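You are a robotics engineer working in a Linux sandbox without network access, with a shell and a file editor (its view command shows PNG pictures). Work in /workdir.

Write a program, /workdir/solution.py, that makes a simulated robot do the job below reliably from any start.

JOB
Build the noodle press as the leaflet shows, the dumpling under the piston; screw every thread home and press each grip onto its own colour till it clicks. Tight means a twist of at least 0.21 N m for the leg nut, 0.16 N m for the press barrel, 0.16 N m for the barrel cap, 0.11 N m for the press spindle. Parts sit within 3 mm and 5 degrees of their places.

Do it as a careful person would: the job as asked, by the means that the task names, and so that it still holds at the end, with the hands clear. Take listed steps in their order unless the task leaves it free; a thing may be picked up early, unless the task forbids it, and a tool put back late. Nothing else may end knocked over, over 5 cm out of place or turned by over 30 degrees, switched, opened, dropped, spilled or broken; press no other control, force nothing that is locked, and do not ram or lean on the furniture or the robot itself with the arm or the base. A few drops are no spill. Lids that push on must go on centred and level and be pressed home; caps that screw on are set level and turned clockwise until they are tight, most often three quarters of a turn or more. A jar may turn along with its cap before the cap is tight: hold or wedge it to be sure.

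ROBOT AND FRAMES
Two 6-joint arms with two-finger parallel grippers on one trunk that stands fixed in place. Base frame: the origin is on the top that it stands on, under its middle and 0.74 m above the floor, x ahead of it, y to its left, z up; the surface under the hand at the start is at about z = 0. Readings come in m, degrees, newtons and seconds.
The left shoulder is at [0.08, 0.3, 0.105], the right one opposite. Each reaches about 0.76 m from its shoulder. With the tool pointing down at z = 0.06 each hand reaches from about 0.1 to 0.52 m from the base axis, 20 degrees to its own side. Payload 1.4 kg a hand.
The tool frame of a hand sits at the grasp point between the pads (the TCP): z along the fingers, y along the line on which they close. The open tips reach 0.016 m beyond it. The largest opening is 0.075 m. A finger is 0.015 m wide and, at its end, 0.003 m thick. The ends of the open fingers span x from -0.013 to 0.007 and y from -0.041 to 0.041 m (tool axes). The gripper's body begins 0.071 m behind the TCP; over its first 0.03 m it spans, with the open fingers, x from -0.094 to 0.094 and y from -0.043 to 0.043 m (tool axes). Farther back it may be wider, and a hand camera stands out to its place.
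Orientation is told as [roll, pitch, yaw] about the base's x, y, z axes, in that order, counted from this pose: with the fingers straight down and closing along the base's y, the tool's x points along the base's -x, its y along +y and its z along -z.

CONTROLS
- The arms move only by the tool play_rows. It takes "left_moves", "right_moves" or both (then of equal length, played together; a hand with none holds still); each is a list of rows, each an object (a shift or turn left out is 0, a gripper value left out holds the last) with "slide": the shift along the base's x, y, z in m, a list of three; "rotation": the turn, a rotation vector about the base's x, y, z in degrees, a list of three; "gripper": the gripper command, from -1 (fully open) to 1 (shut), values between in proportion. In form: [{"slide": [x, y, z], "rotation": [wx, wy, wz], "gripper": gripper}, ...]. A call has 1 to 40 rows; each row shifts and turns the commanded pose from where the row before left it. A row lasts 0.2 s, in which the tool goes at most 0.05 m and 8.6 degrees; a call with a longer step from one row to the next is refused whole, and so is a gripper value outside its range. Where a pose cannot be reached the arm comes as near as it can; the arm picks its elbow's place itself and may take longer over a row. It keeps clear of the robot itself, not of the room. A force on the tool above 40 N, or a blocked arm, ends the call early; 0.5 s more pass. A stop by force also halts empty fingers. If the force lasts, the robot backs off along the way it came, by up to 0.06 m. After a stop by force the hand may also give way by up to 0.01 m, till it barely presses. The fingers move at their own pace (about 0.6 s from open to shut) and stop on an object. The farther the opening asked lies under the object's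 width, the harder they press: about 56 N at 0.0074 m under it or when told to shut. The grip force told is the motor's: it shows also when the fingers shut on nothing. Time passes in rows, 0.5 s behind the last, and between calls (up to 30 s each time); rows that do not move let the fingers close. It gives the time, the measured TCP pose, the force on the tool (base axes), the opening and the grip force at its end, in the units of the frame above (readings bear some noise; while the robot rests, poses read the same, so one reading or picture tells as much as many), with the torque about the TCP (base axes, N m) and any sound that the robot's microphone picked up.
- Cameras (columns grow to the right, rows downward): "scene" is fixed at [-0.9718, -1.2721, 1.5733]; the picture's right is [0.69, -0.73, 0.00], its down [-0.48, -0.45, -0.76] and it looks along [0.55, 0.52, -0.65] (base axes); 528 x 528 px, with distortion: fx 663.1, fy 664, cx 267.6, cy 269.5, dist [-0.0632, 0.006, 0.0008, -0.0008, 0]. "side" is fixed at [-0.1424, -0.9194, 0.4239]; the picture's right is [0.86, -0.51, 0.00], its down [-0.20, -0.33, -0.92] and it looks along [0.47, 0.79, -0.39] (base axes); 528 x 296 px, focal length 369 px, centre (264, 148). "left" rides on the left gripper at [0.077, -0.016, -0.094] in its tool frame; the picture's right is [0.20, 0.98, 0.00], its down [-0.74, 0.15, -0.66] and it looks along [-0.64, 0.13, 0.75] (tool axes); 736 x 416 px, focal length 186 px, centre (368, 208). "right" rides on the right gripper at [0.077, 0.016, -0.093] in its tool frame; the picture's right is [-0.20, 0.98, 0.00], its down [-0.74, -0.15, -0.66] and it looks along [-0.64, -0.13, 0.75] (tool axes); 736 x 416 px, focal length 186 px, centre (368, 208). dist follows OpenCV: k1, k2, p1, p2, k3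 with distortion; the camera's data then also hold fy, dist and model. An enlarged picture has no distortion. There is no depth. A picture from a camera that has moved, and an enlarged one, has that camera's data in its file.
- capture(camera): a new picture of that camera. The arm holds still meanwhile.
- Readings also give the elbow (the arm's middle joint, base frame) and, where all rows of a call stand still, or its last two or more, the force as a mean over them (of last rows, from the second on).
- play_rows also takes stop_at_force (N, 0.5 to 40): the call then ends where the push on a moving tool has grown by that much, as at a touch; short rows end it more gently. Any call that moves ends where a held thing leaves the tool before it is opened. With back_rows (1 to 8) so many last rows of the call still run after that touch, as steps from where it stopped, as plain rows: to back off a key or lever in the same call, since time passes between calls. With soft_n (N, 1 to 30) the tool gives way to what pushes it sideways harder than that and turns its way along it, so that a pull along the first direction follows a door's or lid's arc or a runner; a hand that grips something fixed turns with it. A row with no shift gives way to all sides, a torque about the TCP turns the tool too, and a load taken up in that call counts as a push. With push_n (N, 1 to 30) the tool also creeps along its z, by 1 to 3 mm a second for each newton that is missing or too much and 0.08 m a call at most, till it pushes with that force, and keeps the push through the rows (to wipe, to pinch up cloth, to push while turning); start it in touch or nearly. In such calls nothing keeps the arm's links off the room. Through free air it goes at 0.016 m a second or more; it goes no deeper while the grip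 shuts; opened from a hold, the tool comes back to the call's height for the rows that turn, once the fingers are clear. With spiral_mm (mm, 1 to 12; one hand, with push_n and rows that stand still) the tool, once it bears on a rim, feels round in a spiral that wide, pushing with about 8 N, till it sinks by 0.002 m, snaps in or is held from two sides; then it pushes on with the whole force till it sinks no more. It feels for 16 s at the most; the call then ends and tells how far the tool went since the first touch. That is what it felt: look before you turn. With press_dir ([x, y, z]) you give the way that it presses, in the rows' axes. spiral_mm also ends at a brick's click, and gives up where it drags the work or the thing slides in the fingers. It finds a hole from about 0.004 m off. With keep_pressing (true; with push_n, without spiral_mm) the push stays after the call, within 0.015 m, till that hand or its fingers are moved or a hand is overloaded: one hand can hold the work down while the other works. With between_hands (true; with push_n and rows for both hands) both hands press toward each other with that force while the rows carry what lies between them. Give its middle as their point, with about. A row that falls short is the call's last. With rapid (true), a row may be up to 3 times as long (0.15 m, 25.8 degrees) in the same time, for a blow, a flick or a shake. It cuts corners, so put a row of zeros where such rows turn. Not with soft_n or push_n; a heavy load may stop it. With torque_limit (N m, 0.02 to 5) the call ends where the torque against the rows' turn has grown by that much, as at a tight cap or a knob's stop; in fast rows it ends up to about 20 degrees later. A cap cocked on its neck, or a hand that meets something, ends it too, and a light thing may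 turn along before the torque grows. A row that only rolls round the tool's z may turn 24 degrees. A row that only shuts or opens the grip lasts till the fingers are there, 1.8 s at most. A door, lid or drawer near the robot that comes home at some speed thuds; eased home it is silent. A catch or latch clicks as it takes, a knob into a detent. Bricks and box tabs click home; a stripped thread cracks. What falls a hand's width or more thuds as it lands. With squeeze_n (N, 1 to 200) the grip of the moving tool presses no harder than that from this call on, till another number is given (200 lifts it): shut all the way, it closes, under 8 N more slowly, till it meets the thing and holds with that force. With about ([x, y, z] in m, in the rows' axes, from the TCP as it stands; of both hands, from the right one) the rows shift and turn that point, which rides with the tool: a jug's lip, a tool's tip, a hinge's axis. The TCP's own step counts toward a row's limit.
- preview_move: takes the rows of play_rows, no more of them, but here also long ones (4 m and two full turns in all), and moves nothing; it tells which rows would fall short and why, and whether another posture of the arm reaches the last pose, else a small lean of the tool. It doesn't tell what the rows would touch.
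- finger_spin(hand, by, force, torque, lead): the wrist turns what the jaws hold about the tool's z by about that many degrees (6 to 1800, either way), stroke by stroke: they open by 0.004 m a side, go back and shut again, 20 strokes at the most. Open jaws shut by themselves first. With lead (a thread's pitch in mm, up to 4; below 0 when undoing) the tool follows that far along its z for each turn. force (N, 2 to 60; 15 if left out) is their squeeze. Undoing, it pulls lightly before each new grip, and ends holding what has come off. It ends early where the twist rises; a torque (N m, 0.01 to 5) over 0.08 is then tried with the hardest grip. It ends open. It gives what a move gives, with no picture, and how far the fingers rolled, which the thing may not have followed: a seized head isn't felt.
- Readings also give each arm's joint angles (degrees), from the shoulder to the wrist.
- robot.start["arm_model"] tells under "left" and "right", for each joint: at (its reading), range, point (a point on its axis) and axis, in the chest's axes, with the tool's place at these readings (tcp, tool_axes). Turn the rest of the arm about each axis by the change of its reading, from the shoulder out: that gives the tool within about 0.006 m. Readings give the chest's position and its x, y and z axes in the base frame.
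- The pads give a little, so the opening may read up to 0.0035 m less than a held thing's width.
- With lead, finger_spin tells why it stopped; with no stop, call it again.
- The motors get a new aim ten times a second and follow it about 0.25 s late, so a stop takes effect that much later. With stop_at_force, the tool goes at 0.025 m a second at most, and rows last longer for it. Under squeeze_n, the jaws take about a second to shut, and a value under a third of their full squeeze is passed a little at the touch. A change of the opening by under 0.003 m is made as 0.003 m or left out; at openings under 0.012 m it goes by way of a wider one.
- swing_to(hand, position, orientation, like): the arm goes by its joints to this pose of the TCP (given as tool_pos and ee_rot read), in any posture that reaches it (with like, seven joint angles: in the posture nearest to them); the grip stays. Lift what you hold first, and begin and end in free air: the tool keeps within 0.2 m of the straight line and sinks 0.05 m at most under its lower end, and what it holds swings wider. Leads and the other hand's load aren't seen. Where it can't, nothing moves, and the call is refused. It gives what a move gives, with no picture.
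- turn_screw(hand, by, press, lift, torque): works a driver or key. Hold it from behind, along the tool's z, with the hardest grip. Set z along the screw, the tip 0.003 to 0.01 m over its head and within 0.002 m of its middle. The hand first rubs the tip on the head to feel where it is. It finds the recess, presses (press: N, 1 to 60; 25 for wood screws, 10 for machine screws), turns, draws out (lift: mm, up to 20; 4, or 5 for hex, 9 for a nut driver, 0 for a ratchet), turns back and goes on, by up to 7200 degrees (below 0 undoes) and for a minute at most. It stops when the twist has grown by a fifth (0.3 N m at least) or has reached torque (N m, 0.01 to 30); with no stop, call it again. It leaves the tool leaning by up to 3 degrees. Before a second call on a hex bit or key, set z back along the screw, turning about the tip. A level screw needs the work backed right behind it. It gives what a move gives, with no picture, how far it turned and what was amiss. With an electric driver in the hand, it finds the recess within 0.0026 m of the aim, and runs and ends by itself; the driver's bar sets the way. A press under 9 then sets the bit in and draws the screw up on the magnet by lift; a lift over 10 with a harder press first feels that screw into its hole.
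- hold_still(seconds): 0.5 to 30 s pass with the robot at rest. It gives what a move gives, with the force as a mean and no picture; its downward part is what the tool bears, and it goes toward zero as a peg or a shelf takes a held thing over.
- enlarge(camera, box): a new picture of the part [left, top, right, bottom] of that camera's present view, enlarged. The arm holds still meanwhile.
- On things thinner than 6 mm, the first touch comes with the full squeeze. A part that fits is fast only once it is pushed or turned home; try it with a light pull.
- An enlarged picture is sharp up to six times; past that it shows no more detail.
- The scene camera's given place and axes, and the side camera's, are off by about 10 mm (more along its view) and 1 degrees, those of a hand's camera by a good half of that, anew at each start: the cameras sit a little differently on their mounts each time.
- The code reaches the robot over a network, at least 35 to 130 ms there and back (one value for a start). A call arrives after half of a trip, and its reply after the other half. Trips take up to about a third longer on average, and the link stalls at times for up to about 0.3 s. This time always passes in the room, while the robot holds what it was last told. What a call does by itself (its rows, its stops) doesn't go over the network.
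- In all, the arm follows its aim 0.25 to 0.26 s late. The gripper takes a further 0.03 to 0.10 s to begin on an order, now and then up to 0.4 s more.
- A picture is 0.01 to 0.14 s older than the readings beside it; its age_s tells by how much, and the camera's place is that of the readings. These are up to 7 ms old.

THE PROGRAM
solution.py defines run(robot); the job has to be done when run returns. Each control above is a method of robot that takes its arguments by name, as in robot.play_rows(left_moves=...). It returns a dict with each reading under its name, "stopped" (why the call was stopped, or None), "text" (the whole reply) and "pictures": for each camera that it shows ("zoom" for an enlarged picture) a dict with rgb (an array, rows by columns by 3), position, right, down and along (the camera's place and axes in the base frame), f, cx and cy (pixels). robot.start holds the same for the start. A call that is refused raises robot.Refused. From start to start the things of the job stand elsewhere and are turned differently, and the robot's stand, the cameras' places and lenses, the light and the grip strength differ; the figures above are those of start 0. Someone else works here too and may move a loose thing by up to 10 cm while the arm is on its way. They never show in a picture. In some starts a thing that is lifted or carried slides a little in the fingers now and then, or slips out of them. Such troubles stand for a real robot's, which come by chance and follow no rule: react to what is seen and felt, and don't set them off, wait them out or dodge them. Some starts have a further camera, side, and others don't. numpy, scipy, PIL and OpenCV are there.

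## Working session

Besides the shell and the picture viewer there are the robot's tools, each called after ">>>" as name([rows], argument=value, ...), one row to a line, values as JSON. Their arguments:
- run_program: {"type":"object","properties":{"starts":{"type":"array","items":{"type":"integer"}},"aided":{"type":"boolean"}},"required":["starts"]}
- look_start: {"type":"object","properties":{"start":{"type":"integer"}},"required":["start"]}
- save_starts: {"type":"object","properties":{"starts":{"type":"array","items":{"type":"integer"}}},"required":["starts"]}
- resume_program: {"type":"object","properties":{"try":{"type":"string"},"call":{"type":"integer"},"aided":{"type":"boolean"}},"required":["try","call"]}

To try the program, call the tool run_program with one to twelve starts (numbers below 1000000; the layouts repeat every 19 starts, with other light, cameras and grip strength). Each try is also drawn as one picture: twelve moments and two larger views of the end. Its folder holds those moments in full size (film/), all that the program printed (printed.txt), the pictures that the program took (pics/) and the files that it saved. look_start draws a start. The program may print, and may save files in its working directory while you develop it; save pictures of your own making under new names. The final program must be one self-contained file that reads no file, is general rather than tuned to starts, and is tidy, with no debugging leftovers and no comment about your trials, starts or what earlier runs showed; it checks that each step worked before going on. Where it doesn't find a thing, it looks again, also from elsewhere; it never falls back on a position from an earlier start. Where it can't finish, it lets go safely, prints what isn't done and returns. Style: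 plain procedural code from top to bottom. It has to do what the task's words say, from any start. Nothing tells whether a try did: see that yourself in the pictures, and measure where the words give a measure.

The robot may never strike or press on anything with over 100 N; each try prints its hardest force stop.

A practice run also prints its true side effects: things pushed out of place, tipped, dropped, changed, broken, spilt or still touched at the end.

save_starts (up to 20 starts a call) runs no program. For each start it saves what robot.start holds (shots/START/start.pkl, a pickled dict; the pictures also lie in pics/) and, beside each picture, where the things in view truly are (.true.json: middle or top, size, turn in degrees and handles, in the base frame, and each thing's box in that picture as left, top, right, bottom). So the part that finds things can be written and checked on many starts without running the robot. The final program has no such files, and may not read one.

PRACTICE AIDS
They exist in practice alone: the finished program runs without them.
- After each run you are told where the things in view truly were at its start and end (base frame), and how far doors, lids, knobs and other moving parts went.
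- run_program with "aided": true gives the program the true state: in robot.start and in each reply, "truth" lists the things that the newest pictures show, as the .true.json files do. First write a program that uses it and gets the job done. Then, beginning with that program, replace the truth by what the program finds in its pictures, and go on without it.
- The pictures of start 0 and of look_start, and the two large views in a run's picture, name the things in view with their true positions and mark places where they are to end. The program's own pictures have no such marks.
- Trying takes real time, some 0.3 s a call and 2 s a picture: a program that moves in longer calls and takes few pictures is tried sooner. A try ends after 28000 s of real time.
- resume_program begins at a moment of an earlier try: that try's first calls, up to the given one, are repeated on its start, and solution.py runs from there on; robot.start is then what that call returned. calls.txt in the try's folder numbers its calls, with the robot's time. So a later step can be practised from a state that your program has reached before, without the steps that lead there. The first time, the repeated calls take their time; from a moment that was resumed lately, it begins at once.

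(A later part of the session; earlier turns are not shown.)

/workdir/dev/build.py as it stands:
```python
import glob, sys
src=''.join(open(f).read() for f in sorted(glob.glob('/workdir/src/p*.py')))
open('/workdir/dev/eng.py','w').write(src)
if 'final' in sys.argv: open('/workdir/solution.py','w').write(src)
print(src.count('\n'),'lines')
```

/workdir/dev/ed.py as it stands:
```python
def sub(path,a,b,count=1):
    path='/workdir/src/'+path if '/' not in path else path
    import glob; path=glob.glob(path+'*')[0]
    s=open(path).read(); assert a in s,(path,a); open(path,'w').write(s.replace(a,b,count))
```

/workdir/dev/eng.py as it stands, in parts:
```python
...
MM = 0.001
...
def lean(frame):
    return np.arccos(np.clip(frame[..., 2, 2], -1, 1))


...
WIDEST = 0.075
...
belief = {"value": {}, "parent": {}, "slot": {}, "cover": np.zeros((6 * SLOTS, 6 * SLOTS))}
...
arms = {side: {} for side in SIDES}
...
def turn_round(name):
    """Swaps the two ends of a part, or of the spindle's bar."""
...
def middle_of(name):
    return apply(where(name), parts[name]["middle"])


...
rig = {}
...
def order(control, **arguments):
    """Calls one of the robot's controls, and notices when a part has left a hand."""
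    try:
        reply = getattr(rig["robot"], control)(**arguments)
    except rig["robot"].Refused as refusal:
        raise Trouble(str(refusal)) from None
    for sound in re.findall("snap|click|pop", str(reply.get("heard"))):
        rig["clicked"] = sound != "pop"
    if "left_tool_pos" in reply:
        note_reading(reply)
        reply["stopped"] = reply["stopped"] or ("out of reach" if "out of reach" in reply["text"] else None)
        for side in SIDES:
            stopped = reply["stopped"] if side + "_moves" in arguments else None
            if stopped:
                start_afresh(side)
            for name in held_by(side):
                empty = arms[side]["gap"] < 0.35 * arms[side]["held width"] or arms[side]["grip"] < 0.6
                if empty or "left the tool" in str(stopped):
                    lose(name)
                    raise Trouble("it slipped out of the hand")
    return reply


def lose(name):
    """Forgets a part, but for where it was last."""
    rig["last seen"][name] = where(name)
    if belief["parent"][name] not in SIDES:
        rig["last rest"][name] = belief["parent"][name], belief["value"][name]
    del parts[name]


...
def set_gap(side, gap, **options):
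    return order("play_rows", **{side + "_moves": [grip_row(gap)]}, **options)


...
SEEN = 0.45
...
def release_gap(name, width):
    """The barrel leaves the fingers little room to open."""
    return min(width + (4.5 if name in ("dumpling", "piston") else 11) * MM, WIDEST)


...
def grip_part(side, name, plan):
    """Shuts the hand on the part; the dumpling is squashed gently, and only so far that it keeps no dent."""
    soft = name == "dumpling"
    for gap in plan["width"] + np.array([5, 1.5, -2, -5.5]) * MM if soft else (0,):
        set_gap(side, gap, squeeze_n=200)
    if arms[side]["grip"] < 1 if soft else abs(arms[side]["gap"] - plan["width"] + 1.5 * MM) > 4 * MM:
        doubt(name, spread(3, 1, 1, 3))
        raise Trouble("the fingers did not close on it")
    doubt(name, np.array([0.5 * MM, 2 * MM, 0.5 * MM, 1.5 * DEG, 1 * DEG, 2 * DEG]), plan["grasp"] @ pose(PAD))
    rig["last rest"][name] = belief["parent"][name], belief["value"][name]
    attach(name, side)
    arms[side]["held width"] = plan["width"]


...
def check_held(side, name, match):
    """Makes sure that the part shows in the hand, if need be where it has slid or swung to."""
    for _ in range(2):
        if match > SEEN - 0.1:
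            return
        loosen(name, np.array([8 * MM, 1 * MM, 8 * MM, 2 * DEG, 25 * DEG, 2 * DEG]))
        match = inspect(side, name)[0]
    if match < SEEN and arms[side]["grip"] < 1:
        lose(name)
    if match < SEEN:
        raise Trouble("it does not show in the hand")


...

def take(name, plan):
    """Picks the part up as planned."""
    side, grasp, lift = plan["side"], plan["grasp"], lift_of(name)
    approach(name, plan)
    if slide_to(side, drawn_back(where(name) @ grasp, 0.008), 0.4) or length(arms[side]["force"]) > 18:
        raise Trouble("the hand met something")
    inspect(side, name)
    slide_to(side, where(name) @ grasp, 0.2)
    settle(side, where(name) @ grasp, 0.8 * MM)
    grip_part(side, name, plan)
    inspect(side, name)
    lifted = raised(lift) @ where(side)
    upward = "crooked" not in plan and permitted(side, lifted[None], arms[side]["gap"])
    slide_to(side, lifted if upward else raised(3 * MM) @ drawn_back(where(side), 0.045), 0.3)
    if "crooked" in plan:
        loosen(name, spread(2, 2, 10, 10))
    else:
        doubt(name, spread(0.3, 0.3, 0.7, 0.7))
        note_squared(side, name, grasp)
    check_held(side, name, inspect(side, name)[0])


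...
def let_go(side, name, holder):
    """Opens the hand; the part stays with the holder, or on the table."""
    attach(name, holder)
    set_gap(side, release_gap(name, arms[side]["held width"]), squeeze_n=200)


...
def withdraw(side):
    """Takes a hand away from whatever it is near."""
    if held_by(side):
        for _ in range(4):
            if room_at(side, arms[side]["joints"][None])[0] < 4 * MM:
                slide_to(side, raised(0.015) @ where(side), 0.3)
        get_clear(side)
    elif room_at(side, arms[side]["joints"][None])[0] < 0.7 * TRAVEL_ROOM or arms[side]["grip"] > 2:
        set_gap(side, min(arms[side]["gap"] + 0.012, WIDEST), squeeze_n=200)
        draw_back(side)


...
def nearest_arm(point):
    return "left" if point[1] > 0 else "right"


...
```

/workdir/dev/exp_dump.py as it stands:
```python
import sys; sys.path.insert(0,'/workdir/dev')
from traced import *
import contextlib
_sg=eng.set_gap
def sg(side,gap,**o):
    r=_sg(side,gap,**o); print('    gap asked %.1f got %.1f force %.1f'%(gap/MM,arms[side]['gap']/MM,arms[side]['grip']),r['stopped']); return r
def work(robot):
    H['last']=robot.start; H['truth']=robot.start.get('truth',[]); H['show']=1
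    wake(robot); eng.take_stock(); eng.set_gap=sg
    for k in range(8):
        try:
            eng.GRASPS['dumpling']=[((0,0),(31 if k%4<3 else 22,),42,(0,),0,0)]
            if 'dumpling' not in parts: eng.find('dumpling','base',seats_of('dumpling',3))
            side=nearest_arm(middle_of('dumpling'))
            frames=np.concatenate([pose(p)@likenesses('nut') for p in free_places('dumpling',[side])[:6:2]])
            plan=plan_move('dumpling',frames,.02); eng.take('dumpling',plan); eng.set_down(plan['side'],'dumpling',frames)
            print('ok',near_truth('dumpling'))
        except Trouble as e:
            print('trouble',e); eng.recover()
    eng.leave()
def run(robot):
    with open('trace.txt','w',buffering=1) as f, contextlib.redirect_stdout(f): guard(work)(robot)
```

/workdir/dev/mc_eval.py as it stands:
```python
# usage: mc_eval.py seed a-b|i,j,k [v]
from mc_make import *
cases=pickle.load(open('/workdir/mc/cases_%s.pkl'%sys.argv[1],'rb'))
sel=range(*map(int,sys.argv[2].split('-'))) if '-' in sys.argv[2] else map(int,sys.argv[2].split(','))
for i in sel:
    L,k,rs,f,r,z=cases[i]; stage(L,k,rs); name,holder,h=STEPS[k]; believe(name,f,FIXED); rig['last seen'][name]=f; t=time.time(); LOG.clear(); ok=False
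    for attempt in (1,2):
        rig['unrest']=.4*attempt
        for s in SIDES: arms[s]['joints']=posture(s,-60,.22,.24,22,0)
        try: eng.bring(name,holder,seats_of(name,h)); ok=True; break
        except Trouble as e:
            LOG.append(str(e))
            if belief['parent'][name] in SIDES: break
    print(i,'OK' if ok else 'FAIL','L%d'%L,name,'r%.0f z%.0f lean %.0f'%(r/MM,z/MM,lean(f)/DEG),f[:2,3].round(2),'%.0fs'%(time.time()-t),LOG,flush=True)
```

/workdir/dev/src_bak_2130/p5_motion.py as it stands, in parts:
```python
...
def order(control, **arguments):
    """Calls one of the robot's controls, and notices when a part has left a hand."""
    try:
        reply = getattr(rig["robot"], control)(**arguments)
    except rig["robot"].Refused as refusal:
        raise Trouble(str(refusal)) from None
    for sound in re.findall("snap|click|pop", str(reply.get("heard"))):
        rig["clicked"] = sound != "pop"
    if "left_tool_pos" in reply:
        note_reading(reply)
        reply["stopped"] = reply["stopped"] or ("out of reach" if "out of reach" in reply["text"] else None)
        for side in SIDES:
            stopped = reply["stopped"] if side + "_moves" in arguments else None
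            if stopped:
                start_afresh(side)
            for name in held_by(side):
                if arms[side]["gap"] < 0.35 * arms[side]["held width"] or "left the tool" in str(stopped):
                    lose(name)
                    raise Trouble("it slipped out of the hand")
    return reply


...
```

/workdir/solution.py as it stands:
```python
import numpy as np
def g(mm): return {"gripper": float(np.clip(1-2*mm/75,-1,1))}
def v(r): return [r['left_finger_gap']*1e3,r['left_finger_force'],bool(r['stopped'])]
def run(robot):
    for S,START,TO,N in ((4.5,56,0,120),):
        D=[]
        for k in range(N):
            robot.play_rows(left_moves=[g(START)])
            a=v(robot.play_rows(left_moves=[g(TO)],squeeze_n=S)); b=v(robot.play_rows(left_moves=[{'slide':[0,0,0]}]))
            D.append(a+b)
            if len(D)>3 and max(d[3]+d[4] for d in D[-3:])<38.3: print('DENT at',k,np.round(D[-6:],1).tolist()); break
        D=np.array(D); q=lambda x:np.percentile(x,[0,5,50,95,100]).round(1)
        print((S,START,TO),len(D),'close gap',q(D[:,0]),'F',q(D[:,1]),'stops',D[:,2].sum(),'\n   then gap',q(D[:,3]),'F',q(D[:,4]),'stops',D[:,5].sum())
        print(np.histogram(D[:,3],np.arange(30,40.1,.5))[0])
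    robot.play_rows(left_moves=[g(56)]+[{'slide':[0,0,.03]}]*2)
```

```bash
cd /workdir && PYTHONPATH=dev python - <<'E'
from ed import sub
sub('p7','''    """Shuts the hand on the part; the dumpling is squashed gently, and only so far that it keeps no dent."""
    soft = name == "dumpling"
    for gap in plan["width"] + np.array([5, 1.5, -2, -5.5]) * MM if soft else (0,):
        set_gap(side, gap, squeeze_n=200)
    if arms[side]["grip"] < 1 if soft else abs(arms[side]["gap"] - plan["width"] + 1.5 * MM) > 4 * MM:
''','''    """Shuts the hand on the part; on the dumpling so lightly that it keeps no dent."""
    squeeze, squash, slack = (4.5, 6, 6) if name == "dumpling" else (200, 1.5, 4)
    set_gap(side, 0, squeeze_n=squeeze)
    if name == "dumpling":
        order("hold_still", seconds=0.5)
    if abs(arms[side]["gap"] - plan["width"] + squash * MM) > slack * MM:
''')
sub('p7','''    if match < SEEN and arms[side]["grip"] < 1:
        lose(name)
''','')
sub('p7','''release_gap(name, arms[side]["held width"]), squeeze_n=200)''','''release_gap(name, arms[side]["held width"]))''')
sub('p7','''min(arms[side]["gap"] + 0.012, WIDEST), squeeze_n=200)''','''min(arms[side]["gap"] + 0.012, WIDEST))''')
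sub('p5','''                empty = arms[side]["gap"] < 0.35 * arms[side]["held width"] or arms[side]["grip"] < 0.6
                if empty or "left the tool" in str(stopped):''','''                if arms[side]["gap"] < 0.35 * arms[side]["held width"] or "left the tool" in str(stopped):''')
sub('pa','''    take(name, plan)
    for _ in range(3):''','''    take(name, plan)
    if name == "dumpling" and lean(belief["value"][name]) < np.pi / 2:
        turn_round(name)
    for _ in range(3):''')
sub('/workdir/dev/exp_dump.py',"            side=nearest_arm","            rig['floor']=0; side=nearest_arm(middle_of('dumpling')); side=nearest_arm")
E
python dev/build.py; cp dev/exp_dump.py solution.py; tail -n +294 /tmp/mc1.txt | grep FAIL | cut -c1-200; cd dev; python mc_eval.py 1 42,90,202,234 | cut -c1-200
```

```text
2644 lines
298 FAIL L18 dumpling r76 z36 lean 87 [ 0.2  -0.04] 14s ['r c1.3/0.6 t29', 'down 81', 'r c2.5/1.6 t52', 'down 180', 'r c1.8/1.1 t30', 'hover']
42 OK L13 dumpling r123 z21 lean 86 [0.38 0.34] 11s ['l c1.6/0.8 t34', 'down 99', 'l c2.3/1.4 t52', 'down 180', 'l c1.6/1.1 t23']
90 OK L2 dumpling r395 z21 lean 94 [0.42 0.28] 1s ['l c2.3/1.4 t49', 'down 180', 'l c1.7/1.2 t23']
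202 OK L1 dumpling r79 z36 lean 87 [0.38 0.19] 13s ['l c2.2/1.2 t34', 'down 81', 'l c2.1/1.3 t52', 'down 180', 'l c1.4/1.2 t30']
234 OK L11 dumpling r64 z129 lean 87 [ 0.41 -0.22] 1s ['r c2.4/0.8 t62', 'down 180', 'r c1.4/1.1 t30']
```

>>> run_program(starts=[12,13], aided=true)

```text
start 12: the program ran to its end; ended at 372 s after 342 calls; force stops 0; side effects: none; picture: runs/090_start12/film.png
truly, at the start (base frame, m): press base middle [0.31, -0.144, 0.018], turned -88.0 degrees; noodle dish middle [0.297, 0.311, 0.014], turned -51.0 degrees; press leg middle [0.468, -0.318, 0.054], turned -88.0 degrees; press leg middle [0.469, -0.368, 0.054], turned -88.0 degrees; press leg middle [0.47, -0.418, 0.054], turned -88.0 degrees; press top plate middle [0.325, 0.081, 0.009], turned -104.0 degrees; noodle die middle [0.354, -0.348, 0.008], turned -176.0 degrees; rice dumpling middle [0.496, -0.004, 0.018], turned -130.0 degrees; press piston middle [0.332, -0.505, 0.015], turned -124.0 degrees; leg nut middle [0.277, -0.351, 0.007], turned 19.0 degrees; leg nut middle [0.486, -0.236, 0.007], turned 120.0 degrees; leg nut middle [0.164, -0.368, 0.007], turned 41.0 degrees; press barrel middle [0.586, 0.145, 0.039], turned 134.0 degrees; barrel cap middle [0.245, -0.535, 0.014], turned -3.0 degrees; press spindle middle [0.472, -0.478, 0.046], turned 2.0 degrees; red spindle grip middle [0.151, -0.173, 0.011], turned -26.0 degrees
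truly, at the end (base frame, m): press base middle [0.31, -0.144, 0.018], turned -88.0 degrees; noodle dish middle [0.297, 0.311, 0.014], turned -51.0 degrees; press leg middle [0.468, -0.318, 0.054], turned -88.0 degrees; press leg middle [0.469, -0.368, 0.054], turned -88.0 degrees; press leg middle [0.47, -0.418, 0.054], turned -88.0 degrees; press top plate middle [0.325, 0.081, 0.009], turned -104.0 degrees; noodle die middle [0.354, -0.348, 0.008], turned -176.0 degrees; rice dumpling middle [0.066, -0.503, 0.018], turned 145.0 degrees; press piston middle [0.332, -0.505, 0.015], turned -124.0 degrees; leg nut middle [0.277, -0.351, 0.007], turned 19.0 degrees; leg nut middle [0.486, -0.236, 0.007], turned 120.0 degrees; leg nut middle [0.164, -0.368, 0.007], turned 41.0 degrees; press barrel middle [0.586, 0.145, 0.039], turned 134.0 degrees; barrel cap middle [0.245, -0.535, 0.014], turned -3.0 degrees; press spindle middle [0.472, -0.478, 0.046], turned 2.0 degrees; red spindle grip middle [0.151, -0.173, 0.011], turned -26.0 degrees

start 13: the program ran to its end; ended at 109 s after 94 calls; force stops 0; side effects: none; picture: runs/090_start13/film.png
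truly, at the start (base frame, m): press base middle [0.41, 0.203, 0.018], turned 2.0 degrees; noodle dish middle [0.098, 0.457, 0.014], turned -113.0 degrees; press leg middle [0.492, 0.044, 0.054], turned -108.0 degrees; press leg middle [0.476, -0.003, 0.054], turned -108.0 degrees; press leg middle [0.46, -0.051, 0.054], turned -108.0 degrees; press top plate middle [0.345, 0.42, 0.009], turned -90.0 degrees; noodle die middle [0.197, 0.111, 0.008], turned -75.0 degrees; rice dumpling middle [0.315, 0.58, 0.018], turned -165.0 degrees; press piston middle [0.281, -0.081, 0.015], turned -49.0 degrees; leg nut middle [0.461, -0.217, 0.007], turned -82.0 degrees; leg nut middle [0.193, 0.251, 0.007], turned -65.0 degrees; leg nut middle [0.368, 0.0, 0.007], turned -144.0 degrees; press barrel middle [0.5, 0.609, 0.039], turned 149.0 degrees; barrel cap middle [0.193, -0.284, 0.014], turned -89.0 degrees; press spindle middle [0.441, -0.107, 0.046], turned -18.0 degrees; red spindle grip middle [0.275, 0.123, 0.011], turned -4.0 degrees
truly, at the end (base frame, m): press base middle [0.41, 0.203, 0.018], turned 2.0 degrees; noodle dish middle [0.098, 0.457, 0.014], turned -113.0 degrees; press leg middle [0.492, 0.044, 0.054], turned -108.0 degrees; press leg middle [0.476, -0.003, 0.054], turned -108.0 degrees; press leg middle [0.46, -0.051, 0.054], turned -108.0 degrees; press top plate middle [0.345, 0.42, 0.009], turned -90.0 degrees; noodle die middle [0.197, 0.111, 0.008], turned -75.0 degrees; rice dumpling middle [0.315, 0.58, 0.018], turned -165.0 degrees; press piston middle [0.281, -0.081, 0.015], turned -49.0 degrees; leg nut middle [0.461, -0.217, 0.007], turned -82.0 degrees; leg nut middle [0.193, 0.251, 0.007], turned -65.0 degrees; leg nut middle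 [0.368, 0.0, 0.007], turned -144.0 degrees; press barrel middle [0.5, 0.609, 0.039], turned 149.0 degrees; barrel cap middle [0.193, -0.284, 0.014], turned -89.0 degrees; press spindle middle [0.441, -0.107, 0.046], turned -18.0 degrees; red spindle grip middle [0.275, 0.123, 0.011], turned -4.0 degrees
```

```bash
cd /workdir && cut -c1-130 runs/090_start12/trace.txt | grep -v "^ok\|asked 4[67]\|asked 56\|set down" | head -50; cut -c1-170 runs/090_start13/trace.txt | tail -20
```

```text
  gauge [-7.03 -0.17  0.27] median 1.0 missing: []
== [115] stock  sim 136 real 115 (waiting 92)
[115 t136] take dumpling right cost 1.55 placing 0.51 tilt 23 [ 0.489 -0.001  0.001]
    gap asked 0.0 got 36.9 force 2.8 None
   [132 t159] SLID dumpling 0.97 [ 2.4  2.   4.3  0.9 -0.5 -1.4]
   [140 t174] lowered [ 0.2 -1.  -0.3  0.2  0.1] F[1 1 3] T0.01 g36.9 [([0.065, -0.519], 113.0, 0, 0.0)]
[144 t178] take dumpling right cost 0.14 placing 0.08 tilt 0 [ 0.059 -0.52   0.   ]
    gap asked 0.0 got 37.9 force 2.6 None
   [164 t197] lowered [ 1.2 -0.2 -0.3  0.  -0.1] F[ 0 -1  4] T0.01 g34.8 [([0.065, -0.5], 118.0, 0, 0.0)]
    gap asked 60.0 got 59.8 force 0.1 None
[169 t201] take dumpling right cost 0.14 placing 0.08 tilt 0 [ 0.059 -0.501  0.   ]
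    gap asked 0.0 got 36.9 force 12.0 None
   [190 t219] lowered [-1.7 -0.6 -0.6 -0.1  0.3] F[0 0 1] T0.01 g35.4 [([0.125, -0.498], 145.0, 0, 0.0)]
    gap asked 60.0 got 60.4 force 0.2 None
[195 t223] take dumpling right cost 0.12 placing 0.06 tilt 0 [ 0.12  -0.499  0.   ]
    gap asked 0.0 got 37.6 force 5.2 None
   [218 t243] lowered [ 0.8  0.9 -0.6  0.1 -0.3] F[0 0 4] T-0.04 g37.2 [([0.126, -0.499], 157.0, 0, 0.0)]
    gap asked 60.0 got 60.2 force 0.0 None
[223 t247] take dumpling right cost 0.14 placing 0.08 tilt 0 [ 0.121 -0.5    0.   ]
    gap asked 0.0 got 36.9 force 10.9 None
   [249 t275] lowered [ 4.5  2.2  0.2 -0.  -0.9] F[-1  0  3] T-0.01 g35.5 [([0.107, -0.075], -53.0, 0, 0.0)]
    gap asked 60.0 got 60.0 force 0.1 None
[256 t283] take dumpling left cost 0.32 placing 0.17 tilt 8 [ 0.099 -0.075  0.   ]
    gap asked 0.0 got 38.1 force 2.9 None
   [279 t306] lowered [ 0.2 -0.8  0.  -0.3  0.2] F[1 1 4] T0.02 g34.3 [([0.15, -0.02], -48.0, 0, 0.0)]
    gap asked 60.0 got 60.4 force 0.1 None
[284 t310] take dumpling left cost 0.32 placing 0.28 tilt 8 [ 0.141 -0.021  0.   ]
    gap asked 0.0 got 35.7 force 5.2 None
   [305 t328] lowered [-1.8 -1.2 -0.3 -0.2  0.4] F[ 0 -2  6] T0.00 g35.5 [([0.108, -0.082], -48.0, 0, 0.0)]
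    gap asked 60.0 got 59.7 force 0.1 None
[312 t336] take dumpling right cost 0.12 placing 0.06 tilt 0 [ 0.101 -0.083  0.   ]
    gap asked 0.0 got 36.9 force 4.5 None
   [337 t367] lowered [ 5.5 -0.1 -1.2 -0.1 -1.5] F[ 0 -2  4] T-0.01 g36.6 [([0.066, -0.503], 145.0, 0, 0.0)]
== [342] end  sim 372 real 307 (waiting 270)
  gauge [ 4.41 -9.86  0.53] OFF dumpling [-309. -223.   -1.]; median 1.0 missing: []
== [91] stock  sim 103 real 103 (waiting 83)
    gap asked 60.0 got 60.1 force 0.0 None
Traceback (most recent call last):
  File "/workdir/dev/harness.py", line 58, in run
    try: work(robot)
         ~~~~^^^^^^^
  File "solution.py", line 16, in work
    plan=plan_move('dumpling',frames,.02); eng.take('dumpling',plan); eng.set_down(plan['side'],'dumpling',frames)
                                           ~~~~~~~~^^^^^^^^^^^^^^^^^
  File "/workdir/dev/traced.py", line 9, in g
    x=before(*a,**k) if before else None
      ~~~~~~^^^^^^^^
  File "/workdir/dev/traced.py", line 17, in <lambda>
    wrap('take',lambda name,plan: print(now(),'take',name,plan['side'],'cost %.2f placing %.2f tilt %.0f'%(plan['cost'],plan['placing'],lean(plan['grasp']@DOWNWARD)/DEG),
                                                          ~~~~^^^^^^^^
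TypeError: 'NoneType' object is not subscriptable
== [94] end  sim 109 real 105 (waiting 85)
```

```bash
cd /workdir && wc -l src/*.py && ls runs | tail -5 && ls runs/090_start13 | head -30
```

```text
   154 src/p1_arm.py
   238 src/p2_shapes.py
   178 src/p3_belief.py
   278 src/p4_sight.py
   293 src/p5_motion.py
   472 src/p6_finding.py
   448 src/p7_handling.py
   152 src/p8_fitting.py
   156 src/p9_screwing.py
   275 src/pa_job.py
  2644 total
087_start10
088_start10
089_start10
090_start12
090_start13
calls.txt
ck_91.pkl
ck_94.pkl
film
film.png
log.pkl
matches.txt
pics
printed.txt
s0060.pkl
s0071.pkl
s0075.pkl
s0078.pkl
s0082.pkl
s0087.pkl
s0091.pkl
solution.py
trace.txt
```

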